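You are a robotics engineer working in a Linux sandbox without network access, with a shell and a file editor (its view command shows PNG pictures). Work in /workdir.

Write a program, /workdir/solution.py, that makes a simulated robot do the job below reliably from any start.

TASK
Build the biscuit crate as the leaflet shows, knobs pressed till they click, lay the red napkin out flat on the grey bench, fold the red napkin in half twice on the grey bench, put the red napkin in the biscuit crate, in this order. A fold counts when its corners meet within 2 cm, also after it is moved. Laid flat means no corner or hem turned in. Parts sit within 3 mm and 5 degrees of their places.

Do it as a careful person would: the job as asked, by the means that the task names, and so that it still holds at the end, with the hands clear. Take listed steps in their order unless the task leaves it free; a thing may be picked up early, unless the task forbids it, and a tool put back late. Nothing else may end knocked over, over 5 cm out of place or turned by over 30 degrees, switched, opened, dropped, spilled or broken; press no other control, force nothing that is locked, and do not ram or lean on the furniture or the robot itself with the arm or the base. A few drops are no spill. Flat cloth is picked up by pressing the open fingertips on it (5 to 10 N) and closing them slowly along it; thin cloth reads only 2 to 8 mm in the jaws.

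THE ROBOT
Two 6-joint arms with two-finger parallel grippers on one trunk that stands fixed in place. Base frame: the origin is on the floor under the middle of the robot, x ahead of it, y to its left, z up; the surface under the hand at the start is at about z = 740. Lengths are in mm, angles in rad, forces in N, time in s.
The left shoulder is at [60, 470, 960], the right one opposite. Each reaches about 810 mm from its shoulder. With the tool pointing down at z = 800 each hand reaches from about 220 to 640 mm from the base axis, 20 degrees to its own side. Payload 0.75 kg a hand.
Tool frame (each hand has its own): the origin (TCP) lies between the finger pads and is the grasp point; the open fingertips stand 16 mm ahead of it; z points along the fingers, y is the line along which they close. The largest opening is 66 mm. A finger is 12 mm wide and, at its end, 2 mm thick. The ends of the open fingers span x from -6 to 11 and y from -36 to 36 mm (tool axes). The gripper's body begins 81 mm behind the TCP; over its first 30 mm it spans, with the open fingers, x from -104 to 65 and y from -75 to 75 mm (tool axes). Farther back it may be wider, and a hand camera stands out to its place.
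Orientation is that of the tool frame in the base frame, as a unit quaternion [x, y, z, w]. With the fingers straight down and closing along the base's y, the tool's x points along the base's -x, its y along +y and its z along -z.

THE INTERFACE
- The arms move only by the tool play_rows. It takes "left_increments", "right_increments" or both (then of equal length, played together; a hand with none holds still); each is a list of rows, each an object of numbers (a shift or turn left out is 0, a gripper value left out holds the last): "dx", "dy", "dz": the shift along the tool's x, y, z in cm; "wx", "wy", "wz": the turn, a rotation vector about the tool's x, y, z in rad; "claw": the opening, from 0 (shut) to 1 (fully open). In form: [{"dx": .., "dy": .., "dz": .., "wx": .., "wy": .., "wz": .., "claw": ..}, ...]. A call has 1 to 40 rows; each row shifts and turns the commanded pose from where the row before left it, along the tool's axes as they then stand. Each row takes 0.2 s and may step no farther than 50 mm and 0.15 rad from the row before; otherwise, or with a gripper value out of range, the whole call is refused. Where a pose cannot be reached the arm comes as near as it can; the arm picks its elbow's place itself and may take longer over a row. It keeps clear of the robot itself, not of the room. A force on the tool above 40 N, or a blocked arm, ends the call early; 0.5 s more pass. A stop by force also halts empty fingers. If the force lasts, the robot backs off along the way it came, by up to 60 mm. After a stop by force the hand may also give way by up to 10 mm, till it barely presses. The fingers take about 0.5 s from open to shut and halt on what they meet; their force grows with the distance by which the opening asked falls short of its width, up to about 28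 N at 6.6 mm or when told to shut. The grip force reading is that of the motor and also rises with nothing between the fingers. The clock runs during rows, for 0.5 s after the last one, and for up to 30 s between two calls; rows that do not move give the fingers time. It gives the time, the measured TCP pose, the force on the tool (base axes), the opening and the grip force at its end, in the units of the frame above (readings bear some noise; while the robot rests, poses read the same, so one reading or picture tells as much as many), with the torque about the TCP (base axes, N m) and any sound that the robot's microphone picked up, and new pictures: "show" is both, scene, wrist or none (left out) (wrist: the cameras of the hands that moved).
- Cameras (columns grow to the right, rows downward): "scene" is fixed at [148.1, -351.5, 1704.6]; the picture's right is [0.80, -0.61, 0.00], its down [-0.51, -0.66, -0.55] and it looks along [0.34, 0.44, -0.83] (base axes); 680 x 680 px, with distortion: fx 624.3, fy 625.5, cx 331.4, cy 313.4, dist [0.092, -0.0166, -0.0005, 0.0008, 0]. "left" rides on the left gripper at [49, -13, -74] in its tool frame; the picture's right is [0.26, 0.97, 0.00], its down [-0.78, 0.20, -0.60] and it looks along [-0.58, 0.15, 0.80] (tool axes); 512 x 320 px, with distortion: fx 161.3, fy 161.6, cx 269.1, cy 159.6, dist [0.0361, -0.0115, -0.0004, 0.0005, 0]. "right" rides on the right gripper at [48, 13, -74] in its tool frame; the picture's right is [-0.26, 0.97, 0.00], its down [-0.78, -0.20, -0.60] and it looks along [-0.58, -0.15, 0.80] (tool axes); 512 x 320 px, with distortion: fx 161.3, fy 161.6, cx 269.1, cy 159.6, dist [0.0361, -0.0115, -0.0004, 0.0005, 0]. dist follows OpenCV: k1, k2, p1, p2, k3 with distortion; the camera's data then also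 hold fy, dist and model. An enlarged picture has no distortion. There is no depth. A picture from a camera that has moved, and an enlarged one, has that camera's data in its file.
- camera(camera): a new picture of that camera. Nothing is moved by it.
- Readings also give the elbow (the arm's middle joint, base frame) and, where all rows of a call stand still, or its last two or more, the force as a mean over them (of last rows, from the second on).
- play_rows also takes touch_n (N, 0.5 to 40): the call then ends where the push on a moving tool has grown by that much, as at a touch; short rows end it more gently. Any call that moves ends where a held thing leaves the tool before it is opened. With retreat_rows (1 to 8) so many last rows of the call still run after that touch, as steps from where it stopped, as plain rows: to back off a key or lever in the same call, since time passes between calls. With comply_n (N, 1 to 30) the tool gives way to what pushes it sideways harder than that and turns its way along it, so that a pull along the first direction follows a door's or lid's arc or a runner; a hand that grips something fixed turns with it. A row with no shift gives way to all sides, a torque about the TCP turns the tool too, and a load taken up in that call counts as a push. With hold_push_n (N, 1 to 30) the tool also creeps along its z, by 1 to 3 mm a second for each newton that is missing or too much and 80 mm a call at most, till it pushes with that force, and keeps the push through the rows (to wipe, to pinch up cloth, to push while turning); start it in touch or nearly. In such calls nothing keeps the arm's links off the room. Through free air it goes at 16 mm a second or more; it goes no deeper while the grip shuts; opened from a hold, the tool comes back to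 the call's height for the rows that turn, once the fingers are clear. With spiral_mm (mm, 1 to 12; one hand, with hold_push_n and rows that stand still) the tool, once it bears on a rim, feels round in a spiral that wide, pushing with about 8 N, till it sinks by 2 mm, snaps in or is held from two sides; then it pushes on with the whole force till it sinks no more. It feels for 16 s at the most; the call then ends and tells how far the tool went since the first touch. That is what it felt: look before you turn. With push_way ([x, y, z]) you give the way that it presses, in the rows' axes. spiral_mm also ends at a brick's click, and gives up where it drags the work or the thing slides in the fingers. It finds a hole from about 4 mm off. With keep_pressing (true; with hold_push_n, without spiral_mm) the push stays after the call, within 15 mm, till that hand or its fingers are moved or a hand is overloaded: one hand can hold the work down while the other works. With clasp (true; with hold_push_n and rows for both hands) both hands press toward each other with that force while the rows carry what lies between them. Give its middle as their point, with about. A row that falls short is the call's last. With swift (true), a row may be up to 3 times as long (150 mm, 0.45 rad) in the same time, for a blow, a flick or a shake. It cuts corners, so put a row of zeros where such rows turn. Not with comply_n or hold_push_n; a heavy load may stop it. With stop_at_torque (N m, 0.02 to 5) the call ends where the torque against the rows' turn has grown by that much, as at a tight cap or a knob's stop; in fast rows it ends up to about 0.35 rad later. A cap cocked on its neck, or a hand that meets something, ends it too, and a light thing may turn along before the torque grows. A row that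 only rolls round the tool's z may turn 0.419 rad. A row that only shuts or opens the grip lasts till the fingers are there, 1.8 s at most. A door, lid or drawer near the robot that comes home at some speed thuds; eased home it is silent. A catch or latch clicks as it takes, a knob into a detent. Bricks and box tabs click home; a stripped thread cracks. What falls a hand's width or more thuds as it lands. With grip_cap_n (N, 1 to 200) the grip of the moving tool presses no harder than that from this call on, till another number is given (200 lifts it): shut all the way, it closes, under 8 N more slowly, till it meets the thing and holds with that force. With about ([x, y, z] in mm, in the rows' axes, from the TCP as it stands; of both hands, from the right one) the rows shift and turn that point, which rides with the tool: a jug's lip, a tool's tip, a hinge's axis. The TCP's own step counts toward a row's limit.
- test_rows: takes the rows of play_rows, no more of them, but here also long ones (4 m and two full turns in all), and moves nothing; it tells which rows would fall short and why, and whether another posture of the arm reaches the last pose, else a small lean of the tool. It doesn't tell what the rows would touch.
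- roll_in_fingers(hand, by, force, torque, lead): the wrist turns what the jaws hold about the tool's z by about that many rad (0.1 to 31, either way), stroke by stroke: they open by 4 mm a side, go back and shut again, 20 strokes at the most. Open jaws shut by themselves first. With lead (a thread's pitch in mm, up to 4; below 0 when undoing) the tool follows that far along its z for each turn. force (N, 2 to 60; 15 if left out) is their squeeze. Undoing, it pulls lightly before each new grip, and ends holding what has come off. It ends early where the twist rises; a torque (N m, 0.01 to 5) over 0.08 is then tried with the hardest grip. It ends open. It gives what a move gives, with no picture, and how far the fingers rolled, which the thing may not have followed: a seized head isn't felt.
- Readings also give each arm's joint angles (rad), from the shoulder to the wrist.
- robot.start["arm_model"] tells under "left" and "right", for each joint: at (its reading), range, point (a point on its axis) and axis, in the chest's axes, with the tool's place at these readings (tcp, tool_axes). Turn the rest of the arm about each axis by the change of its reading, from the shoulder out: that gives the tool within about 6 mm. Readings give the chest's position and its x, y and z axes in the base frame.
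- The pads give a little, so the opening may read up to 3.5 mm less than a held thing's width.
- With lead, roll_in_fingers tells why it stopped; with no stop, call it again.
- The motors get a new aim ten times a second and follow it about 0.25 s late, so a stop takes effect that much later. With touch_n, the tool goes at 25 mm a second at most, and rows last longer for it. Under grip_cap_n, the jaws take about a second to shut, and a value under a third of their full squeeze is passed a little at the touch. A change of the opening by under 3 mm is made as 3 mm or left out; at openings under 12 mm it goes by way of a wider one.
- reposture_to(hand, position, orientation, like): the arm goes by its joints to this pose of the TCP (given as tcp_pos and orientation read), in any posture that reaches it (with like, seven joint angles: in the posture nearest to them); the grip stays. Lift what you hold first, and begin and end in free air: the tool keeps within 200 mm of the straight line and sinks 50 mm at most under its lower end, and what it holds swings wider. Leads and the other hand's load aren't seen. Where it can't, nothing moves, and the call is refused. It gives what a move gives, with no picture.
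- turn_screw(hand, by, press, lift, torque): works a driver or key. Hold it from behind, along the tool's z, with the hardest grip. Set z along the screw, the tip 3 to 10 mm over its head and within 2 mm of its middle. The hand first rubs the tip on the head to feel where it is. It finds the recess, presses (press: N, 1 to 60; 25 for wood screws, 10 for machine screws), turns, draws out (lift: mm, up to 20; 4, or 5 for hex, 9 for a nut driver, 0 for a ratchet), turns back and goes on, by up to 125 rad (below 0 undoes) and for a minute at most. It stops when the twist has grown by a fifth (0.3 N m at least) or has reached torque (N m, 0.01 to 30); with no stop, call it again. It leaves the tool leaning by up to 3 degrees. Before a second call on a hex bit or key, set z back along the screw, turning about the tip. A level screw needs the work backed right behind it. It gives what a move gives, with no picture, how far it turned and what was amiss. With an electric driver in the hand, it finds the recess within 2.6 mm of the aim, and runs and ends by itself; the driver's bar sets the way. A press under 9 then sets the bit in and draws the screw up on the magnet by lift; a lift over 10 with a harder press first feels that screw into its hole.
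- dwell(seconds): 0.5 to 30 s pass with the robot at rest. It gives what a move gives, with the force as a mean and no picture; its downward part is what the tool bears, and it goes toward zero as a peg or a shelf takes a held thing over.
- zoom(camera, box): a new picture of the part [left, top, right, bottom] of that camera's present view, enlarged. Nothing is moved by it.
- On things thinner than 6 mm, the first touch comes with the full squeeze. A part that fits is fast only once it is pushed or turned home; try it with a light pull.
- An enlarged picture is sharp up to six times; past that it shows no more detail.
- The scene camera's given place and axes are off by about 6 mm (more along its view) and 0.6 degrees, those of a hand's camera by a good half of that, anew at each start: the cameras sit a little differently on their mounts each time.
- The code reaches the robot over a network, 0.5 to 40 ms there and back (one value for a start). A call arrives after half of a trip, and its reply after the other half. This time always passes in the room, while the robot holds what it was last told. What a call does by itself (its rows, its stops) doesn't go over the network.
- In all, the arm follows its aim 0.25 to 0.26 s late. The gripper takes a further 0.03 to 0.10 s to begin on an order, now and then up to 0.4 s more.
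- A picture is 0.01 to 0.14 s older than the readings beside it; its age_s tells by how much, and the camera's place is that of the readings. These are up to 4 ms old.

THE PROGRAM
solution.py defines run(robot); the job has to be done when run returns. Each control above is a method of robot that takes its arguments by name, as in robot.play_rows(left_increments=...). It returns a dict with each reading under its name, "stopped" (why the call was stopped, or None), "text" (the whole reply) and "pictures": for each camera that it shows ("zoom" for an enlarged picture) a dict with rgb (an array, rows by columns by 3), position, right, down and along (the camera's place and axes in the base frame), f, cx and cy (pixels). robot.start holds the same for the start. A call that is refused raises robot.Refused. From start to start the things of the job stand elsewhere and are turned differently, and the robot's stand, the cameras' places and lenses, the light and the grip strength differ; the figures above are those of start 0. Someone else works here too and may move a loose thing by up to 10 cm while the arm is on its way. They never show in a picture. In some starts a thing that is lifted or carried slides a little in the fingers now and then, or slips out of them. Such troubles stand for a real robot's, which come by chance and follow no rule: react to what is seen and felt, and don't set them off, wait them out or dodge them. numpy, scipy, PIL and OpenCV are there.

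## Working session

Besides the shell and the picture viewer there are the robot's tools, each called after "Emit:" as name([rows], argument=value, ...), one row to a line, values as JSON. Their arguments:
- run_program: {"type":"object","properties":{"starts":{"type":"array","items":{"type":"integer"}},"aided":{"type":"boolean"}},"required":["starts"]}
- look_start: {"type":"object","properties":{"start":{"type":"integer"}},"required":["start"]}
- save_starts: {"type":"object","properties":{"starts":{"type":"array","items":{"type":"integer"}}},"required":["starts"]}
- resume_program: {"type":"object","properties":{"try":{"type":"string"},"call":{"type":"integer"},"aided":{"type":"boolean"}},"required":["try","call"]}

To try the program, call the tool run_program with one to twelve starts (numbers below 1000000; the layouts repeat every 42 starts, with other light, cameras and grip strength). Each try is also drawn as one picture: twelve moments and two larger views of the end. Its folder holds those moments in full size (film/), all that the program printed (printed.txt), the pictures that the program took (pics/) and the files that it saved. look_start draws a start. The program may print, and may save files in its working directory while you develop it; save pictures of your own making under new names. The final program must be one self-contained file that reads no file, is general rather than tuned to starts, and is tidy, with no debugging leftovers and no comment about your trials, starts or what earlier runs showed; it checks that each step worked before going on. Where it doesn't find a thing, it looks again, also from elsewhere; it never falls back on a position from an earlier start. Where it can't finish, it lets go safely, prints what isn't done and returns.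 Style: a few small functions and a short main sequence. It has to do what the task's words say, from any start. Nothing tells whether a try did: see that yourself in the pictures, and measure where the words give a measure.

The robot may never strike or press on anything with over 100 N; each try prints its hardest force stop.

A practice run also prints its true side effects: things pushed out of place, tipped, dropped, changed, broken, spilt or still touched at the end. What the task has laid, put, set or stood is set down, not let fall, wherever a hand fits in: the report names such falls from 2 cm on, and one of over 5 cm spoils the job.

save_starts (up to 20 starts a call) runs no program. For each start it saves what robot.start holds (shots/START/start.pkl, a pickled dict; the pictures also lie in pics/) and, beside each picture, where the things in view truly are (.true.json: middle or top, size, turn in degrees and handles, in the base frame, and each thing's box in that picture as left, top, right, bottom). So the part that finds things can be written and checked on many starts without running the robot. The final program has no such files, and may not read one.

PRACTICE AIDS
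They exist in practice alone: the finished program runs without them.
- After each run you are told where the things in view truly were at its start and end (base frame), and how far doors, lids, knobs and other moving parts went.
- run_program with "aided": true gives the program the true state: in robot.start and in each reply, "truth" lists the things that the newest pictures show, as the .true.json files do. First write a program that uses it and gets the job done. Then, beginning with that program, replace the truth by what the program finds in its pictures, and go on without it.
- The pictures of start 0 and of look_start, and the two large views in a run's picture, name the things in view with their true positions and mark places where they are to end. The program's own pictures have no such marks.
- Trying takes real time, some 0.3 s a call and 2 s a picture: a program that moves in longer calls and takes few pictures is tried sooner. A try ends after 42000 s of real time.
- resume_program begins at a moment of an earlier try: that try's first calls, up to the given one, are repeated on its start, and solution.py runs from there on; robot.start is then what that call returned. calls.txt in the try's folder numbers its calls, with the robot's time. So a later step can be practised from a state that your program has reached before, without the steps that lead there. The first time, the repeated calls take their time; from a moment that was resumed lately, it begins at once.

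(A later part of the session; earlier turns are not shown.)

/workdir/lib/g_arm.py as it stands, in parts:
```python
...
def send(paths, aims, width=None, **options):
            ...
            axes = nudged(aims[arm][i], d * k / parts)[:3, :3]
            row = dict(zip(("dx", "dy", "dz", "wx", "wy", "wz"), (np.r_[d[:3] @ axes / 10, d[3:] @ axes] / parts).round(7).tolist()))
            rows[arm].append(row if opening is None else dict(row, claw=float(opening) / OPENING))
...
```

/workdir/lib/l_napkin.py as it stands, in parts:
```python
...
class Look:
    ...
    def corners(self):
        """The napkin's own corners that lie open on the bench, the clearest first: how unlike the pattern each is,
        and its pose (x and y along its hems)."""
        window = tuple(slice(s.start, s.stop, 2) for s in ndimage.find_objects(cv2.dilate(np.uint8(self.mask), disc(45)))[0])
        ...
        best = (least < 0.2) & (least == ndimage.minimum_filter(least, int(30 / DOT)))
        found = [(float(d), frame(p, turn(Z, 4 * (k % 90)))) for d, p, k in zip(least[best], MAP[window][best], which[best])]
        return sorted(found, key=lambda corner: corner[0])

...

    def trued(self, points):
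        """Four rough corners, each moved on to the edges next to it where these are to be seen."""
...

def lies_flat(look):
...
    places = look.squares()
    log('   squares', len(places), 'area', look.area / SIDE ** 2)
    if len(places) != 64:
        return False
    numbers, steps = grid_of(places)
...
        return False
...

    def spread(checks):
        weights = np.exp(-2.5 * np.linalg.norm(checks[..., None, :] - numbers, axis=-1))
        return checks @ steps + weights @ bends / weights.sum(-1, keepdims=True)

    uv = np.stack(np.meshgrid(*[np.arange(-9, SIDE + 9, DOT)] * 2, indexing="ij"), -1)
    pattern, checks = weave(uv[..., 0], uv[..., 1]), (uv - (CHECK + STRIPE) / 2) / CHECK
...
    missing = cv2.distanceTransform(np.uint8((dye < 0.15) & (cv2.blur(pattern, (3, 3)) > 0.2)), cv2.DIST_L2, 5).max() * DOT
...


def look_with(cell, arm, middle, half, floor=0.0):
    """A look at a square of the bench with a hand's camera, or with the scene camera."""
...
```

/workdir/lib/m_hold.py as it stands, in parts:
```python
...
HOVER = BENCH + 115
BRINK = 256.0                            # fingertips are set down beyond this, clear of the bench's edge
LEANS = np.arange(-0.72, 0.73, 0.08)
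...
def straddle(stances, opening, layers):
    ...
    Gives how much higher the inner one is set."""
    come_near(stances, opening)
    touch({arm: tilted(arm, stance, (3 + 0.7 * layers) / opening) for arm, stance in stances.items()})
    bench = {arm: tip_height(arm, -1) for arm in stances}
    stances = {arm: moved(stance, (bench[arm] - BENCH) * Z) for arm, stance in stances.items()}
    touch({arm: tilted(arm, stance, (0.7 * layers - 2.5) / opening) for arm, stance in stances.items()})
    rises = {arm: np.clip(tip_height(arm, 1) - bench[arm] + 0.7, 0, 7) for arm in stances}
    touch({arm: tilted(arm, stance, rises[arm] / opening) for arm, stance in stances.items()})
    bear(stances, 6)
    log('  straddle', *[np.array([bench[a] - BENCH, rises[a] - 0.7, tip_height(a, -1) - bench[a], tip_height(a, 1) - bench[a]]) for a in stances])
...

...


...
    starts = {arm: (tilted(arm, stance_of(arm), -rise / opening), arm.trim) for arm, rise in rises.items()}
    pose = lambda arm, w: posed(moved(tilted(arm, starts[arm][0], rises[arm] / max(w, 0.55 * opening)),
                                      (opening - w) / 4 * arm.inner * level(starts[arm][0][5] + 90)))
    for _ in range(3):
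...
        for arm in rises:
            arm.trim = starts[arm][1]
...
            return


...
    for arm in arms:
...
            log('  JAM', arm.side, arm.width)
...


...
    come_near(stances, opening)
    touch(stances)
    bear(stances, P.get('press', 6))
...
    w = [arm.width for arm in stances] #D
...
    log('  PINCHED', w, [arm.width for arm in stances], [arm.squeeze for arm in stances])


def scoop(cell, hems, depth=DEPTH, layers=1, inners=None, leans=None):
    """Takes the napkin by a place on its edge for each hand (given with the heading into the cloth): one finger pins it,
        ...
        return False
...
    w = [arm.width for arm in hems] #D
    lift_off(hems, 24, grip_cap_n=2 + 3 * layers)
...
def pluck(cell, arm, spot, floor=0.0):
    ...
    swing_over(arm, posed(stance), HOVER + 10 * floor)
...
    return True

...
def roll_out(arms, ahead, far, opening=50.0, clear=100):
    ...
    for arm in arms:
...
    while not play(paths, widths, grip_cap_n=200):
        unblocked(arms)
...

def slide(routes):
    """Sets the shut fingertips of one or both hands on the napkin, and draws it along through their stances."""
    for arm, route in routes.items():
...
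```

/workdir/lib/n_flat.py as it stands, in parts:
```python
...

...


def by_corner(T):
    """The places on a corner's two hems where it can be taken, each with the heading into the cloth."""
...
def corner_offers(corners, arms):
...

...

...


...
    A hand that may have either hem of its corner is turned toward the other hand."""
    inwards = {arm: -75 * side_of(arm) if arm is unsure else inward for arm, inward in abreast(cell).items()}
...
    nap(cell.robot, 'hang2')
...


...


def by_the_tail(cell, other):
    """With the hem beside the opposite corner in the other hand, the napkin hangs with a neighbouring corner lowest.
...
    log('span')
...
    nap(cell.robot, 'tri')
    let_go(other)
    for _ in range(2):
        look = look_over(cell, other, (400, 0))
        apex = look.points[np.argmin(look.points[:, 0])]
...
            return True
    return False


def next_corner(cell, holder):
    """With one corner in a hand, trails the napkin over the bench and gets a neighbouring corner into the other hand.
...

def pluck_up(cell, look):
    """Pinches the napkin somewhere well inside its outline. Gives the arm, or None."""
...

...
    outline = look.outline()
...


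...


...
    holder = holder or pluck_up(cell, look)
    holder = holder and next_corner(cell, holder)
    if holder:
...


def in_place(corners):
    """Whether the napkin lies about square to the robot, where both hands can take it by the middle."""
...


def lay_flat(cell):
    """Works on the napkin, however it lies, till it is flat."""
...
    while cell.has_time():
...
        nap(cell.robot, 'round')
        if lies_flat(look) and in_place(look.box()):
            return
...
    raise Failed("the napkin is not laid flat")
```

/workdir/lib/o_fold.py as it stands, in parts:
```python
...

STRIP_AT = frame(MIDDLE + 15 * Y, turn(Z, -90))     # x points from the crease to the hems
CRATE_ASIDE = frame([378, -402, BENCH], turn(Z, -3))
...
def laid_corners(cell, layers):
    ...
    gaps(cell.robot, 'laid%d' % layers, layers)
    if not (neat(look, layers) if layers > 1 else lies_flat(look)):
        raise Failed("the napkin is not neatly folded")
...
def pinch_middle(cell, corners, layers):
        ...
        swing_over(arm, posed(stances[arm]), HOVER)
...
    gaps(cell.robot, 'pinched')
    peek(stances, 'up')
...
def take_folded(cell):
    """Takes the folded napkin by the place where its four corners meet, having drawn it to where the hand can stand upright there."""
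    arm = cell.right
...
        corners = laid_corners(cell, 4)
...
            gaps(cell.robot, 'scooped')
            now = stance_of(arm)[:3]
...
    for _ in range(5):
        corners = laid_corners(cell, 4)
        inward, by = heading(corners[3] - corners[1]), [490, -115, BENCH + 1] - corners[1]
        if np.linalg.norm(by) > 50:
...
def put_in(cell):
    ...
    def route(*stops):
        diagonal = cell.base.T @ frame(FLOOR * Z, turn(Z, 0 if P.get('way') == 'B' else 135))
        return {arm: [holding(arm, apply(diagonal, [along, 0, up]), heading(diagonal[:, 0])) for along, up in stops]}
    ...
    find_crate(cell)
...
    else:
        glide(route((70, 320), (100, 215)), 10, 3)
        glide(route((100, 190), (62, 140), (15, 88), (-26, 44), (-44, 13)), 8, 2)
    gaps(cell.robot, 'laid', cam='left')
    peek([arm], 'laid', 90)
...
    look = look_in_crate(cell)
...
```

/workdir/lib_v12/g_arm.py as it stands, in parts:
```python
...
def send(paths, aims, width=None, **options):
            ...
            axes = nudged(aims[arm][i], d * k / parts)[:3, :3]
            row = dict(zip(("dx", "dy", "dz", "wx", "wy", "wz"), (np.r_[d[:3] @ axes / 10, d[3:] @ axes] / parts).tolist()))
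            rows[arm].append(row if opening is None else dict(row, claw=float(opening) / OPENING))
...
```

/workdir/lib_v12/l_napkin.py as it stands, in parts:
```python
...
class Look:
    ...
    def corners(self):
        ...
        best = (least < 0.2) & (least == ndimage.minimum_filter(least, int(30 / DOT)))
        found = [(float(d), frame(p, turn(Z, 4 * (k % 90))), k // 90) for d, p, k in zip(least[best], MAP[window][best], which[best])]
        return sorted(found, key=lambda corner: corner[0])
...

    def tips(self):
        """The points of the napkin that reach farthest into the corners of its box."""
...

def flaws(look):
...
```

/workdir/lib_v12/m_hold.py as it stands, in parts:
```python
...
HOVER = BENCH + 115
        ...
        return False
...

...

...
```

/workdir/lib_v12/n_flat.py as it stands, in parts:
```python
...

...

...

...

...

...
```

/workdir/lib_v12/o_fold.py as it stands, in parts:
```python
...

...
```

View /workdir/tmp/m.jpg

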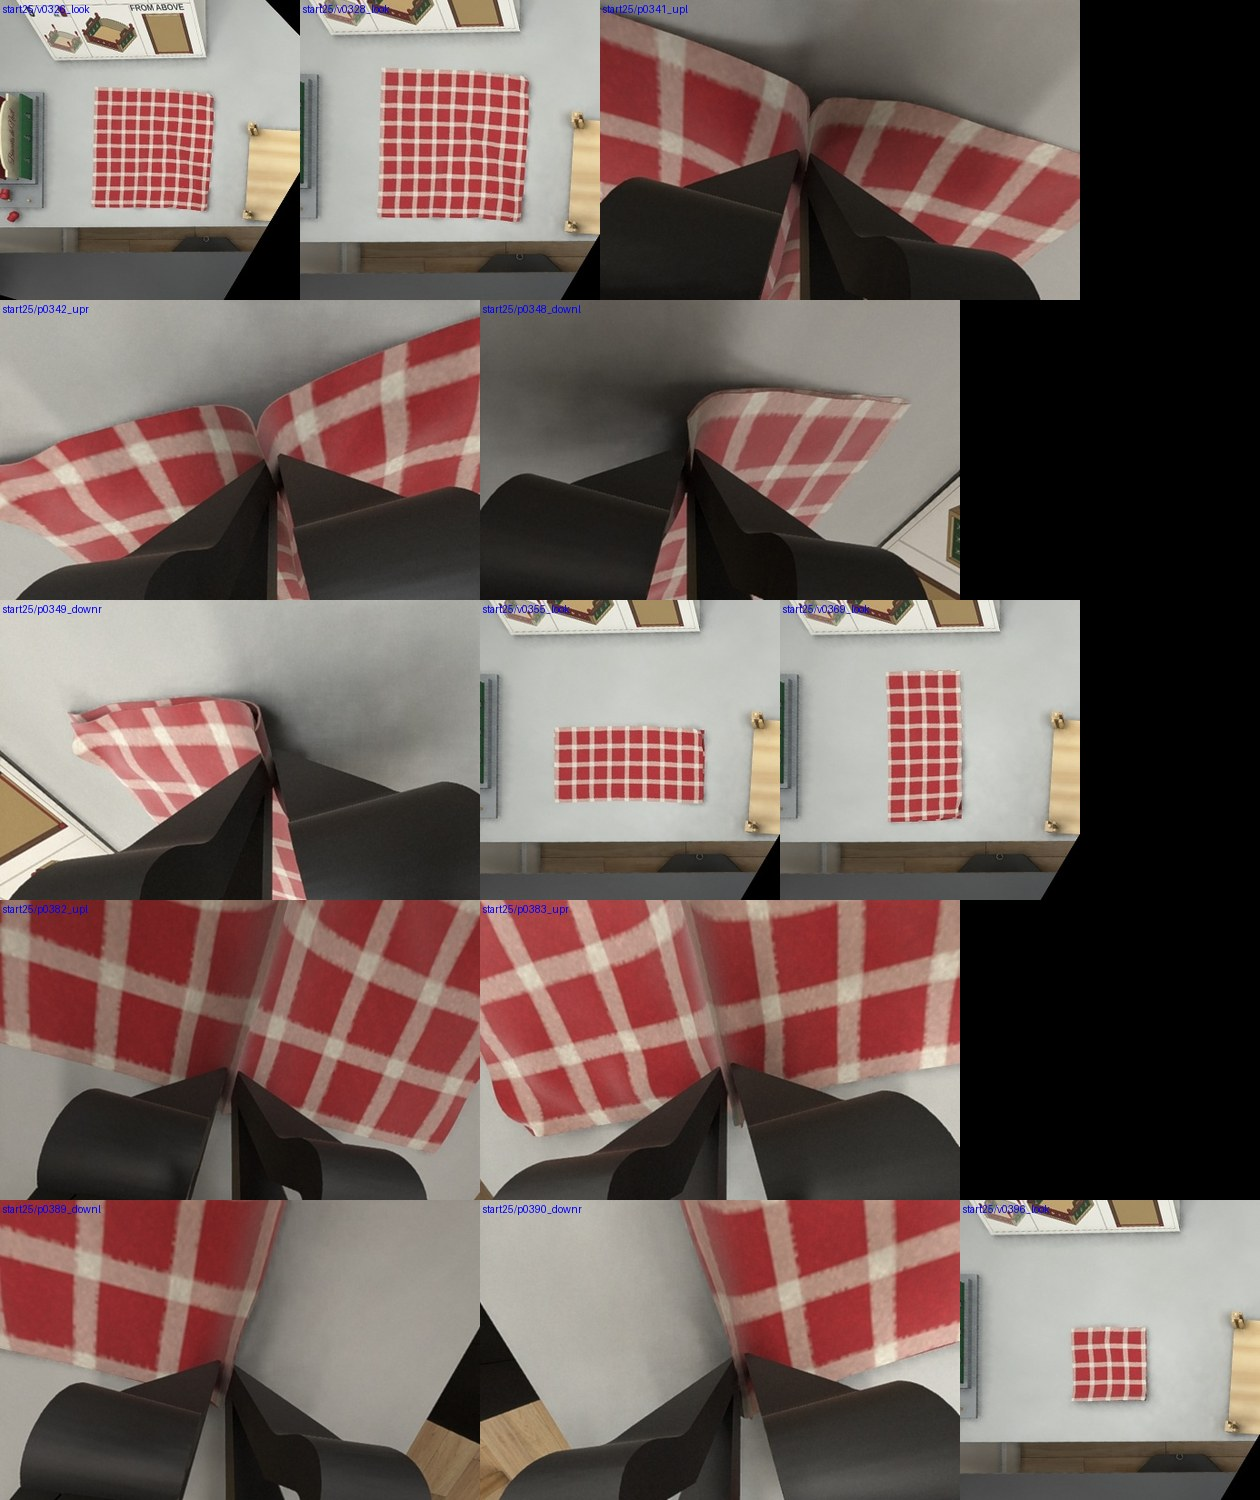

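```bash
cd /workdir && cp -r lib lib_v12 && python3 - <<'EOF'
import re
from sub import sub
s=open('lib/n_flat.py').read()
head=s[:s.index("NEAR_HEM =")]
mid=s[s.index("def by_corner"):s.index("def carry(")]
nxt=s[s.index("def next_corner"):s.index("def take_hem")]
pluck=s[s.index("def pluck_up"):s.index("def touch_up")]
consts='''MIDDLE = np.array([450, 0, BENCH + 1])   # where the napkin is laid out and folded
SPAN = SIDE - 2 * DEPTH + 2              # how far apart the hands are when they hold the two ends of a hem


'''
lay='''def hands_apart(cell):
    return np.linalg.norm((stance_of(cell.left) - stance_of(cell.right))[:3])


def draw_out(cell, span, unsure=None):
    """Hangs the napkin from both hands in front of the bench, and draws it on to the bench over the edge, which wipes it open.
    A hand that may have either hem of its corner is turned toward the other hand."""
    inwards = {arm: -75 * side_of(arm) if arm is unsure else inward for arm, inward in abreast(cell).items()}
    route = lambda *stops: {arm: [holding(arm, [x, side_of(arm) * span / 2, BENCH + up], inward) for x, up in stops] for arm, inward in inwards.items()}
    log('lay out', span, [round(wrap(v)) for v in inwards.values()])
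    back_off(cell.arms, 130)
    glide(route((380, 345), (210, 345)), 24, 2)
    nap(cell.robot, 'hang2')
    glide(route((210, 150), (260, 80)), 18)
    glide(route((400, 45), (540, 34), (602, 24)))


def lay_out(cell, span=SPAN, unsure=None):
    draw_out(cell, span, unsure)
    roll_out(cell.arms, 0, 24, 32)


def by_the_tail(cell, other):
    """With the hem beside the opposite corner in the other hand, the napkin hangs with a neighbouring corner lowest.
    Drawn out, it shows that corner, and the other hand takes it. False if no corner lies open there."""
    log('span')
    draw_out(cell, min(hands_apart(cell) + 8, 300))
    nap(cell.robot, 'tri')
    let_go(other)
    for _ in range(2):
        look = look_over(cell, other, (400, 0))
        apex = look.points[np.argmin(look.points[:, 0])]
        near = [(differs, T) for differs, T in look.corners() if T[0, 3] < min(apex[0] + 45, 450)]
        log('apex', apex, [(round(d, 2), T[:2, 3].round()) for d, T in near])
        if take_best(cell, corner_offers(near, [other]) + (rim_offers(look, [other], apex + 400 * X) if apex[0] < 410 else [])):
            return True
    return False


'''
hem='''def hem_hold(look, corners, end, toward, inward):
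    """Where a hand takes a hem by one end: next to a corner that lies open, or else well away from it. Gives a cost and the place."""
    for differs, T in corners:
        hold = min(by_corner(T), key=lambda hold: abs(wrap(hold[1] - inward)))
        if np.linalg.norm(T[:3, 3] - end) < 50 and abs(wrap(hold[1] - inward)) < 25:
            return 25 * max(differs - 0.12, 0), hold
    outline = look.outline()
    return 4.0, (outline[np.argmin(np.linalg.norm(outline - end - 80 * unit(toward - end), axis=1))], inward)


def lay_anew(cell, look):
    """Takes a napkin that lies fairly open by its near or its far hem, and lays it out again."""
    box, corners, offers = look.box(), look.corners(), []
    for ends in (box[[3, 0]], box[[2, 1]]):
        costs, holds = zip(*(hem_hold(look, corners, *pair, heading(box.mean(0) - ends.mean(0))) for pair in (ends, ends[::-1])))
        if np.linalg.norm(holds[0][0] - holds[1][0]) > 165:
            offers.append((sum(costs) + sum(map(hardship, [cell] * 2, cell.arms, holds)) + cell.chance.uniform(0, 2), max(costs) < 4, holds))
    cost, by_corners, holds = min(offers, key=lambda offer: offer[0], default=(np.inf, False, None))
    log('take hem', cost, by_corners, holds, [round(o[0], 1) for o in offers], [(round(d, 2), T[:2, 3].round()) for d, T in corners])
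    if cost < 16 and scoop(cell, dict(zip(cell.arms, holds))) and got_hold(*cell.arms):
        lay_out(cell, SPAN if by_corners else hands_apart(cell) + 6)


def open_up(cell, look):
    """Gets two neighbouring corners of a crumpled or folded napkin into the hands, and lays it out."""
    holder = take_best(cell, corner_offers(look.corners(), cell.arms) + rim_offers(look, cell.arms, look.points.mean(0)))
    holder = holder or pluck_up(cell, look)
    holder = holder and next_corner(cell, holder)
    if holder:
        lay_out(cell, unsure=holder)


'''
end='''def in_place(corners):
    """Whether the napkin lies about square to the robot, where both hands can take it by the middle."""
    return np.all(np.abs(corners.mean(0) - MIDDLE)[:2] < 40) and abs(heading(corners[1] - corners[0])) < 14


def lay_flat(cell):
    """Works on the napkin, however it lies, till it is flat."""
    layings, near = 0, (520, -150)
    while cell.has_time():
        look, near = find_napkin(cell, near), MIDDLE
        nap(cell.robot, 'round')
        if lies_flat(look) and in_place(look.box()):
            return
        layings = (layings + 1) % 5 if look.area > 0.62 * SIDE ** 2 else 0
        (lay_anew if layings else open_up)(cell, look)
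    raise Failed("the napkin is not laid flat")
'''
mid=mid.replace("for differs, T, _ in corners for hem","for differs, T in corners for hem")
open('lib/n_flat.py','w').write(head+consts+mid+lay+nxt+pluck+hem+end)

s=open('lib/l_napkin.py').read()
a=s.index("    def tips(self):"); b=s.index("    def trued")
s=s[:a]+s[b:]
a=s.index("def flaws(look):"); b=s.index("def look_with")
s=s[:a]+'''def lies_flat(look):
    """Whether all the napkin's squares are to be seen, in rows of their full length, with no corner or hem missing round them."""
    places = look.squares()
    log('   squares', len(places), 'area', look.area / SIDE ** 2)
    if len(places) != 64:
        return False
    numbers, steps = grid_of(places)
    if np.any(numbers.max(0) != 7) or len(np.unique(numbers, axis=0)) < 64:
        return False
    rows, bends = places[np.lexsort(numbers.T)].reshape(8, 8, 2), places - numbers @ steps
    shortest = np.linalg.norm([rows[0] - rows[-1], rows[:, 0] - rows[:, -1]], axis=-1).min()

    def spread(checks):
        weights = np.exp(-2.5 * np.linalg.norm(checks[..., None, :] - numbers, axis=-1))
        return checks @ steps + weights @ bends / weights.sum(-1, keepdims=True)

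    uv = np.stack(np.meshgrid(*[np.arange(-9, SIDE + 9, DOT)] * 2, indexing="ij"), -1)
    pattern, checks = weave(uv[..., 0], uv[..., 1]), (uv - (CHECK + STRIPE) / 2) / CHECK
    sheets = [sample(look.dye, spread(np.where(flips, 7 - checks, checks))) for flips in itertools.product((0, 1), repeat=2)]
    dye = min(sheets, key=lambda sheet: np.abs(sheet - pattern).mean())
    missing = cv2.distanceTransform(np.uint8((dye < 0.15) & (cv2.blur(pattern, (3, 3)) > 0.2)), cv2.DIST_L2, 5).max() * DOT
    log('   flat: ripple', float(np.ptp(bends, axis=0).max()), 'missing', float(missing), 'short', float(7 * CHECK - shortest))
    return missing < 6.5 and shortest > 7 * CHECK - 11


'''+s[b:]
open('lib/l_napkin.py','w').write(s)
sub('l_napkin.py',
("""how unlike the pattern each is,
        its pose (x and y along its hems), and its number in the round of four.\"\"\"""", """how unlike the pattern each is,
        and its pose (x and y along its hems).\"\"\""""),
("frame(p, turn(Z, 4 * (k % 90))), k // 90) for", "frame(p, turn(Z, 4 * (k % 90)))) for"))
sub('g_arm.py',
("(np.r_[d[:3] @ axes / 10, d[3:] @ axes] / parts).tolist()", "(np.r_[d[:3] @ axes / 10, d[3:] @ axes] / parts).round(7).tolist()"))
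s=open('lib/m_hold.py').read()
a=s.index("def gather("); b=s.index("def scoop(")
s=s[:a]+'''def set_jaws(arms, *widths):
    """Works the fingers while the hands stay as they are."""
    send({arm: [arm.goal] for arm in arms}, {arm: [arm.aim] * (len(widths) + 1) for arm in arms}, widths, grip_cap_n=200)


def gather(rises, opening):
    """Nearly shuts each hand with both fingertips kept down, while it drifts toward the inner one."""
    starts = {arm: (tilted(arm, stance_of(arm), -rise / opening), arm.trim) for arm, rise in rises.items()}
    pose = lambda arm, w: posed(moved(tilted(arm, starts[arm][0], rises[arm] / max(w, 0.55 * opening)),
                                      (opening - w) / 4 * arm.inner * level(starts[arm][0][5] + 90)))
    for _ in range(3):
        widths = np.r_[np.arange(max(arm.width for arm in rises) - 4, 16, -4), 14]
        for arm in rises:
            arm.trim = starts[arm][1]
        if play({arm: [pose(arm, w) for w in widths] for arm in rises}, widths, False, grip_cap_n=200) or "force" in arm.stopped:
            return


def clamp(arms, layers):
    """Shuts the hands on so many layers. A fold that stands across the jaws is let loose once, so that it tips over."""
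    set_jaws(arms, GRIPS[layers], GRIPS[layers])
    log('  clamp', [(arm.width, arm.squeeze) for arm in arms])
    for arm in arms:
        if arm.width > GRIPS[layers] + 4:
            log('  JAM', arm.side, arm.width)
            set_jaws([arm], min(arm.width + 5, OPENING), GRIPS[layers], GRIPS[layers])


def nip(stances, opening, layers):
    """Presses the open fingertips on the cloth and shuts them slowly, so that a ridge rises between them."""
    come_near(stances, opening)
    touch(stances)
    bear(stances, P.get('press', 6))
    set_jaws(stances, *np.arange(opening - 4, 12, -4))
    clamp(stances, layers)
    w = [arm.width for arm in stances] #D
    lift_off(stances, 30, grip_cap_n=2 + 3 * layers)
    log('  PINCHED', w, [arm.width for arm in stances], [arm.squeeze for arm in stances])


'''+s[b:]
open('lib/m_hold.py','w').write(s)
sub('m_hold.py',
("    gather(straddle(stances, opening, layers), opening, layers)\n", "    gather(straddle(stances, opening, layers), opening)\n    clamp(hems, layers)\n"),
("""    come_near({arm: stance}, 34)
    touch({arm: stance})
    bear([arm], 6)
    gather({arm: 0}, 34, 1, 0)
    lift_off([arm], 24, grip_cap_n=5)
    log('  PLUCKED', arm.width, arm.squeeze)
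""", """    nip({arm: stance}, 34, 1)
"""),
("BRINK = 258.0", "BRINK = 256.0"),
("""        front = arm.goal[:3, 1] * np.sign(arm.goal[:3, 1] @ level(ahead))
        paths[arm] = [shifted(arm.goal, k * (far * level(ahead) + 6 * Z) + w / 2 * front) for k, w in zip(shares, widths)]
""", """        front = arm.goal[:3, 1] * (arm.goal[:3, 1] @ level(ahead)) * [1, 1, 0]
        paths[arm] = [posed(eased(arm, moved(stance_of(arm), k * (far * level(ahead) + 6 * Z) + w / 2 * front))) for k, w in zip(shares, widths)]
"""),
("def slide(routes, pin=None):", "def slide(routes):"),
("""    \"\"\"Sets the shut fingertips of one or both hands on the napkin and takes them through their stances.
    They draw it along, or stroke it where one hand pins it down.\"\"\"""", """    \"\"\"Sets the shut fingertips of one or both hands on the napkin, and draws it along through their stances.\"\"\""""),
("""    if pin:
        bear([pin], 11)
""", ""))
sub('o_fold.py',
("frame([NEAR_HEM + SIDE / 2, 15, BENCH + 1], turn(Z, -90))", "frame(MIDDLE + 15 * Y, turn(Z, -90))"),
("else flaws(look) == []):", "else lies_flat(look)):"),
("""    come_near(stances, opening)
    touch(stances)
    bear(stances, P.get('press', 6))
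    gather(dict.fromkeys(stances, 0), opening, 2 * layers, 0)
    w = [arm.width for arm in stances] #D
    lift_off(stances, 30, grip_cap_n=2 + 6 * layers)
    log('  PINCHED', w, [arm.width for arm in stances], [arm.squeeze for arm in stances])
""", """    nip(stances, opening, 2 * layers)
"""),
("""    arm = cell.right
    for _ in range(5):
        corners = laid_corners(cell, 4)
""", """    arm = cell.right
    for _ in range(5 * (P.get('way') == 'B')):
        corners = laid_corners(cell, 4)
        crease = corners[[0, 3]].mean(0)
        inward = heading(corners.mean(0) - crease)
        if scoop(cell, {arm: (crease, inward)}, 36, 4, {arm: -1}, {arm: 0}):
            gaps(cell.robot, 'scooped')
            now = stance_of(arm)[:3]
            return glide({arm: [holding(arm, now + along * level(inward) + up * Z, inward) for along, up in ((20, 50), (80, 130), (90, 290))]}, 12)
    for _ in range(5):
        corners = laid_corners(cell, 4)
"""),
("frame(FLOOR * Z, turn(Z, 135))", "frame(FLOOR * Z, turn(Z, 0 if P.get('way') == 'B' else 135))"),
("""    glide(route((70, 320), (100, 215)), 10, 3)
    glide(route((100, 190), (62, 140), (15, 88), (-26, 44), (-44, 13)), 8, 2)
""", """    if P.get('way') == 'B':
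        glide(route((80, 240), (92, 165)), 10, 3)
        glide(route((90, 135), (55, 112), (10, 78), (-30, 40), (-48, 15)), 8, 2)
    else:
        glide(route((70, 320), (100, 215)), 10, 3)
        glide(route((100, 190), (62, 140), (15, 88), (-26, 44), (-44, 13)), 8, 2)
"""),
("roll_out([arm], heading(cell.base.T[:, 0]) - 45, 28, 24, 180)", "roll_out([arm], heading(cell.base.T[:, 0]) - (180 if P.get('way') == 'B' else 45), 20 if P.get('way') == 'B' else 28, 20 if P.get('way') == 'B' else 24, 180)"),
)
EOF
cat > t29.py <<'EOF'
exec(open('mock.py').read())
import glob, traceback, re
logs=[]; log=lambda *a: logs.append(a)
for f in sorted(glob.glob('runs/09[79]_*/v*_look.pkl')):
    d=pickle.load(open(f,'rb'))
    if d['half']<250: continue
    look,d=load_look(f)
    if look.area<0.93*SIDE**2: continue
    logs.clear(); r=lies_flat(look)
    c=int(f.split('/v')[1][:4]); t=[l for l in open(f.split('/v')[0]+'/log.txt') if ' NAP ' in l and int(re.search(r'#(\d+)',l).group(1))>=c]
    if len(logs)>1 and t:
        C=np.array(eval(re.search(r'\[\[.*\]\]',t[0]).group(0))); print(f[5:-9], r, np.round(logs[-1][1::2],1), np.linalg.norm(C-np.roll(C,1,0),axis=1).round(), t[0].split()[-2:])
EOF
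python3 t29.py
```

```text
097_start14/v0221 True [10.3  2.1 -0.1] [333. 326. 324. 331.] ['0.98', '750.00']
097_start14/v0223 True [10.3  2.1 -0.1] [333. 326. 324. 331.] ['0.98', '750.00']
097_start14/v0278 True [10.3  1.5 -0.4] [333. 325. 327. 328.] ['0.98', '750.00']
097_start14/v0280 True [10.4  1.5 -0.4] [333. 325. 327. 328.] ['0.98', '750.00']
097_start14/v0435 True [11.4  2.1  2.4] [324. 322. 325. 326.] ['0.97', '754.00']
097_start14/v0437 True [11.3  2.1  2.4] [324. 322. 325. 326.] ['0.97', '754.00']
097_start14/v0492 True [ 8.1  1.5 -1.4] [326. 326. 328. 326.] ['0.99', '754.00']
097_start14/v0494 True [ 8.1  1.5 -1.4] [326. 326. 328. 326.] ['0.99', '754.00']
097_start14/v0549 True [10.1  2.1 -1.3] [327. 326. 324. 326.] ['0.99', '756.00']
097_start14/v0551 True [10.1  2.1 -1.3] [327. 326. 324. 326.] ['0.99', '756.00']
097_start21/v0314 False [12.4 12.   8.3] [327. 304. 257. 327.] ['0.91', '761.00']
097_start21/v0328 False [ 8.6 10.5  4.6] [324. 296. 275. 328.] ['0.93', '757.00']
097_start21/v0442 False [ 9.6 10.5  5.4] [327. 321. 287. 264.] ['0.90', '761.00']
097_start21/v0456 False [ 8.1 10.5  3.8] [329. 321. 288. 267.] ['0.91', '756.00']
097_start21/v0473 False [ 8.2 10.5  3.7] [329. 321. 288. 267.] ['0.91', '756.00']
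097_start21/v0488 False [ 7.7 12.   2.6] [329. 321. 289. 266.] ['0.92', '756.00']
097_start21/v0502 False [ 8.6 12.   3.7] [328. 320. 294. 265.] ['0.92', '757.00']
097_start21/v0519 False [ 8.6 11.4  3.8] [328. 320. 294. 265.] ['0.92', '757.00']
097_start25/v0326 True [8.7 3.  3.9] [321. 319. 334. 327.] ['0.98', '753.00']
097_start25/v0328 True [8.9 3.  3.9] [321. 319. 334. 327.] ['0.98', '753.00']
097_start27/v0507 False [13.7  9.   9.6] [318. 293. 333. 318.] ['0.95', '761.00']
097_start31/v0245 True [7.5 3.  3.1] [324. 331. 323. 314.] ['0.98', '756.00']
097_start31/v0247 True [7.6 3.  3.1] [324. 331. 323. 314.] ['0.98', '756.00']
097_start31/v0345 True [11.5  4.5  8.4] [327. 318. 295. 317.] ['0.95', '757.00']
097_start31/v0347 True [11.6  4.5  8.5] [327. 318. 295. 317.] ['0.95', '757.00']
097_start32/v0245 False [10.7  7.5  2.1] [316. 328. 331. 276.] ['0.94', '757.00']
097_start32/v0302 False [10.5  7.5  4.2] [312. 333. 332. 285.] ['0.94', '757.00']
097_start32/v0316 False [11.1  7.5  3.9] [312. 333. 332. 285.] ['0.94', '757.00']
099_start10/v0456 True [12.5  3.  -3. ] [327. 337. 327. 336.] ['1.00', '749.00']
099_start10/v0460 True [12.5  3.  -3. ] [327. 337. 327. 336.] ['1.00', '749.00']
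```

```bash
cd /workdir; ls; ls lib exp; wc -l lib/*.py; cat lib/n_flat.py
```

```text
exp
exp0.py
fake.py
last.sh
lastn.sh
lg.sh
lib
lib_v1
lib_v10
lib_v11
lib_v12
lib_v2
lib_v3
lib_v4
lib_v5
lib_v6
lib_v7
lib_v8
lib_v9
lk.py
load.py
mk.sh
mock.py
montage.py
pics
runs
shots
show.py
solution.py
start0
strip.py
sub.py
t1.py
t10.py
t11.py
t12.py
t13.py
t14.py
t15.py
t16.py
t17.py
t18.py
t19.py
t2.py
t20.py
t21.py
t22.py
t23.py
t24.py
t25.py
t26.py
t27.py
t28.py
t29.py
t3.py
t30.py
t4.py
t5.py
t6.py
t7.py
t8.py
t9.py
tmp
exp:
asm.py
cl.py
cl2.py
cloth.py
d_away.py
d_close.py
e1.py
e10.py
e2.py
e3.py
e4.py
e5.py
e6.py
e7.py
e8.py
e9.py
f1.py
f2.py
fp.py
fs.py
ft.py
full.py
g1.py
n1.py
n10.py
n11.py
n12.py
n13.py
n14.py
n2.py
n3.py
n4.py
n5.py
n6.py
n7.py
n8.py
n9.py
prelude.py
r1.py
r2.py
r3.py
r4.py
s1.py
s2.py
s3.py
s4.py
s5.py
s6.py
s7.py
s8.py
t1.py
u0.py
u1.py
u2.py
u3.py
u4.py
u5.py
v1.py
w1.py
w2.py
w3.py
x_f0.py
x_f1.py
x_f2.py
x_iron.py
z.py
z1.py
z2.py
z3.py
zz.py

lib:
a_geom.py
base0.py
c_eye.py
d_shape.py
dev.py
e_fit.py
f_parts.py
g_arm.py
h_cell.py
i_find.py
j_crate.py
k_knobs.py
l_napkin.py
m_hold.py
n_flat.py
o_fold.py
p_main.py
    81 lib/a_geom.py
    38 lib/base0.py
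    84 lib/c_eye.py
    65 lib/d_shape.py
   117 lib/dev.py
   178 lib/e_fit.py
    35 lib/f_parts.py
   272 lib/g_arm.py
   100 lib/h_cell.py
    30 lib/i_find.py
   266 lib/j_crate.py
   318 lib/k_knobs.py
   187 lib/l_napkin.py
   279 lib/m_hold.py
   204 lib/n_flat.py
   151 lib/o_fold.py
    81 lib/p_main.py
  2486 total


# ---------------------------------------------------------------- laying the napkin flat

MIDDLE = np.array([450, 0, BENCH + 1])   # where the napkin is laid out and folded
SPAN = SIDE - 2 * DEPTH + 2              # how far apart the hands are when they hold the two ends of a hem


def by_corner(T):
    """The places on a corner's two hems where it can be taken, each with the heading into the cloth."""
    return [(apply(T, (DEPTH - 1) * hem), heading(T[:3, :3] @ inward)) for hem, inward in ((X, Y), (Y, X))]


def hardship(cell, arm, hem):
    return footing(cell, arm, hem[0] + (DEPTH / 2 - 7) * level(hem[1]), hem[1], DEPTH + 16)[0]


def take_best(cell, offers, depth=DEPTH):
    """Of offers (cost, arm, place on the napkin's edge), takes the one that is easiest. Gives the arm, or None."""
    offers = sorted(((cost + cell.chance.uniform(0, 0.7) + 5 * sum(np.linalg.norm(hem[0] - spot) < 25 for spot in cell.missed), arm, hem)
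                     for cost, arm, hem in offers), key=lambda offer: offer[0])
    rated = [(cost + hardship(cell, arm, hem), arm, hem) for cost, arm, hem in offers[:24]]
    cost, arm, hem = min(rated, key=lambda offer: offer[0], default=(np.inf, None, None))
    log('take best', cost, arm and arm.side, hem)
    if cost < 9:
        taken = scoop(cell, {arm: hem}, depth) and got_hold(arm)
        cell.missed = [] if taken else cell.missed[-3:] + [hem[0]]
        return arm if taken else None


def corner_offers(corners, arms):
    return [(50 * max(differs - 0.13, 0), arm, hem) for differs, T in corners for hem in by_corner(T) for arm in arms]


def rim_offers(look, arms, away_from):
    """Places on the napkin's outline: the cheapest are those on a hem, far from a given point."""
    rim = look.rim()
    far = np.array([np.linalg.norm(point - away_from) for point, _, _ in rim])
    return [(4.5 - 2 * hemlike + (far.max() - d) / 30, arm, (point, inward)) for (point, inward, hemlike), d in zip(rim, far) for arm in arms]


def side_offers(look, tail, arm):
    """Places on the outline of the trailed napkin, about a third of a hem's length from its end."""
    for point, inward, hemlike in look.rim():
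        far = np.linalg.norm(point - tail)
        if 80 < far < 150:
            yield abs(far - 112) / 25 + 4 * (1 - hemlike), arm, (point, inward)


def trail(arm, start, end, twist=0.0):
    """Lifts the napkin till it hangs free from one hand, and lowers it on a slope from one place to another,
    so that its lowest corner lies open behind."""
    start, end, now = np.r_[start, BENCH], np.r_[end, BENCH], stance_of(arm)
    x, y, facing = min(now[0], 590), now[1], now[5] + 90 * arm.inner
    stops = [x, max(y, -400), BENCH + 200], [x, max(y, -380), BENCH + 445], [x, max(y, min(start[1], -190)), BENCH + 445]
    stances = [holding(arm, stop, facing) for stop in stops]
    arm.inner, inward = -side_of(arm), heading(start - end) + twist
    glide({arm: stances + [holding(arm, start + 445 * Z, inward)]}, 22, 5)
    nap(arm.robot, 'hung')
    glide({arm: [holding(arm, start + k * (end - start) + up * Z, inward) for k, up in ((0.25, 385), (0.6, 270), (1, 120))]})


def put_aside(cell):
    """Sees to it that the napkin is out of the crate's way, at the far right of the bench."""
    for _ in range(8):
        look = find_napkin(cell, (480, -270))
        nap(cell.robot, 'aside')
        log('in lane', np.sum(look.points[:, 0] < 535) * DOT ** 2, look.area)
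        if np.sum(look.points[:, 0] < 535) * DOT ** 2 < 300:
            return
        arm = take_best(cell, corner_offers(look.corners(), [cell.right]) + rim_offers(look, [cell.right], look.points.mean(0)))
        if arm:
            trail(arm, (632, -215), (640, -410))
            let_go(arm)
    raise Failed("the napkin is in the crate's way")


def abreast(cell):
    """How each hand's inner finger has to point for the hands to stand side by side without twisting what they hold."""
    turned = wrap(90 - heading(stance_of(cell.left) - stance_of(cell.right)))
    return {arm: np.clip(stance_of(arm)[5] + turned + 44 * side_of(arm), -146, 146) - 44 * side_of(arm) + 90 * arm.inner for arm in cell.arms}


def hands_apart(cell):
    return np.linalg.norm((stance_of(cell.left) - stance_of(cell.right))[:3])


def draw_out(cell, span, unsure=None):
    """Hangs the napkin from both hands in front of the bench, and draws it on to the bench over the edge, which wipes it open.
    A hand that may have either hem of its corner is turned toward the other hand."""
    inwards = {arm: -75 * side_of(arm) if arm is unsure else inward for arm, inward in abreast(cell).items()}
    route = lambda *stops: {arm: [holding(arm, [x, side_of(arm) * span / 2, BENCH + up], inward) for x, up in stops] for arm, inward in inwards.items()}
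    log('lay out', span, [round(wrap(v)) for v in inwards.values()])
    back_off(cell.arms, 130)
    glide(route((380, 345), (210, 345)), 24, 2)
    nap(cell.robot, 'hang2')
    glide(route((210, 150), (260, 80)), 18)
    glide(route((400, 45), (540, 34), (602, 24)))


def lay_out(cell, span=SPAN, unsure=None):
    draw_out(cell, span, unsure)
    roll_out(cell.arms, 0, 24, 32)


def by_the_tail(cell, other):
    """With the hem beside the opposite corner in the other hand, the napkin hangs with a neighbouring corner lowest.
    Drawn out, it shows that corner, and the other hand takes it. False if no corner lies open there."""
    log('span')
    draw_out(cell, min(hands_apart(cell) + 8, 300))
    nap(cell.robot, 'tri')
    let_go(other)
    for _ in range(2):
        look = look_over(cell, other, (400, 0))
        apex = look.points[np.argmin(look.points[:, 0])]
        near = [(differs, T) for differs, T in look.corners() if T[0, 3] < min(apex[0] + 45, 450)]
        log('apex', apex, [(round(d, 2), T[:2, 3].round()) for d, T in near])
        if take_best(cell, corner_offers(near, [other]) + (rim_offers(look, [other], apex + 400 * X) if apex[0] < 410 else [])):
            return True
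    return False


def next_corner(cell, holder):
    """With one corner in a hand, trails the napkin over the bench and gets a neighbouring corner into the other hand.
    Where the first hand turns out to hold no corner, the other takes over by the trailing end. Gives the hand that was first, or None."""
    for _ in range(7):
        other, side = next(arm for arm in cell.arms if arm is not holder), side_of(holder)
        park(other)
        trail(holder, (320, -150 * side), (575, 205 * side), cell.chance.uniform(-40, 40))
        nap(cell.robot, 'kite')
        look, head = look_over(cell, other, (420, -20 * side), 210), stance_of(holder)[:3] * [1, 1, 0] + BENCH * Z
        if look.area < 0.1 * SIDE ** 2 or np.linalg.norm(look.points - head, axis=1).min() > 130:
            break
        tail = look.points[np.argmax((look.points - head) @ [-0.6, -0.8 * side, 0])]
        length, corners = np.linalg.norm(tail - head), [(c, np.linalg.norm(c[1][:3, 3] - head)) for c in look.corners()]
        flanks = [c for c, far in corners if c[0] < 0.165 and 170 < far < min(length - 70, 275)]
        log('KITE', length, tail, [(round(c[0], 2), round(far)) for c, far in corners], 'flanks', len(flanks), 'hems', 1)
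        if length <= 335:
            offers = corner_offers([c for c, far in corners if far > 170], [other]) + rim_offers(look, [other], head + 100 * Z)
            if not any(take_best(cell, offers) for _ in range(2)):
                break
            let_go(holder)
            holder = other
        elif take_best(cell, corner_offers(flanks, [other])) or take_best(cell, side_offers(look, tail, other)) and by_the_tail(cell, other):
            return holder
    let_go(holder)


def pluck_up(cell, look):
    """Pinches the napkin somewhere well inside its outline. Gives the arm, or None."""
    inside = MAP[cv2.erode(np.uint8(look.mask), disc(22)) > 0]
    spot = cell.chance.choice(inside if len(inside) else look.points)
    arm = cell.left if spot[1] > 0 else cell.right
    return arm if pluck(cell, arm, spot) and got_hold(arm) else None


def hem_hold(look, corners, end, toward, inward):
    """Where a hand takes a hem by one end: next to a corner that lies open, or else well away from it. Gives a cost and the place."""
    for differs, T in corners:
        hold = min(by_corner(T), key=lambda hold: abs(wrap(hold[1] - inward)))
        if np.linalg.norm(T[:3, 3] - end) < 50 and abs(wrap(hold[1] - inward)) < 25:
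            return 25 * max(differs - 0.12, 0), hold
    outline = look.outline()
    return 4.0, (outline[np.argmin(np.linalg.norm(outline - end - 80 * unit(toward - end), axis=1))], inward)


def lay_anew(cell, look):
    """Takes a napkin that lies fairly open by its near or its far hem, and lays it out again."""
    box, corners, offers = look.box(), look.corners(), []
    for ends in (box[[3, 0]], box[[2, 1]]):
        costs, holds = zip(*(hem_hold(look, corners, *pair, heading(box.mean(0) - ends.mean(0))) for pair in (ends, ends[::-1])))
        if np.linalg.norm(holds[0][0] - holds[1][0]) > 165:
            offers.append((sum(costs) + sum(map(hardship, [cell] * 2, cell.arms, holds)) + cell.chance.uniform(0, 2), max(costs) < 4, holds))
    cost, by_corners, holds = min(offers, key=lambda offer: offer[0], default=(np.inf, False, None))
    log('take hem', cost, by_corners, holds, [round(o[0], 1) for o in offers], [(round(d, 2), T[:2, 3].round()) for d, T in corners])
    if cost < 16 and scoop(cell, dict(zip(cell.arms, holds))) and got_hold(*cell.arms):
        lay_out(cell, SPAN if by_corners else hands_apart(cell) + 6)


def open_up(cell, look):
    """Gets two neighbouring corners of a crumpled or folded napkin into the hands, and lays it out."""
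    holder = take_best(cell, corner_offers(look.corners(), cell.arms) + rim_offers(look, cell.arms, look.points.mean(0)))
    holder = holder or pluck_up(cell, look)
    holder = holder and next_corner(cell, holder)
    if holder:
        lay_out(cell, unsure=holder)


def in_place(corners):
    """Whether the napkin lies about square to the robot, where both hands can take it by the middle."""
    return np.all(np.abs(corners.mean(0) - MIDDLE)[:2] < 40) and abs(heading(corners[1] - corners[0])) < 14


def lay_flat(cell):
    """Works on the napkin, however it lies, till it is flat."""
    layings, near = 0, (520, -150)
    while cell.has_time():
        look, near = find_napkin(cell, near), MIDDLE
        nap(cell.robot, 'round')
        if lies_flat(look) and in_place(look.box()):
            return
        layings = (layings + 1) % 5 if look.area > 0.62 * SIDE ** 2 else 0
        (lay_anew if layings else open_up)(cell, look)
    raise Failed("the napkin is not laid flat")
```

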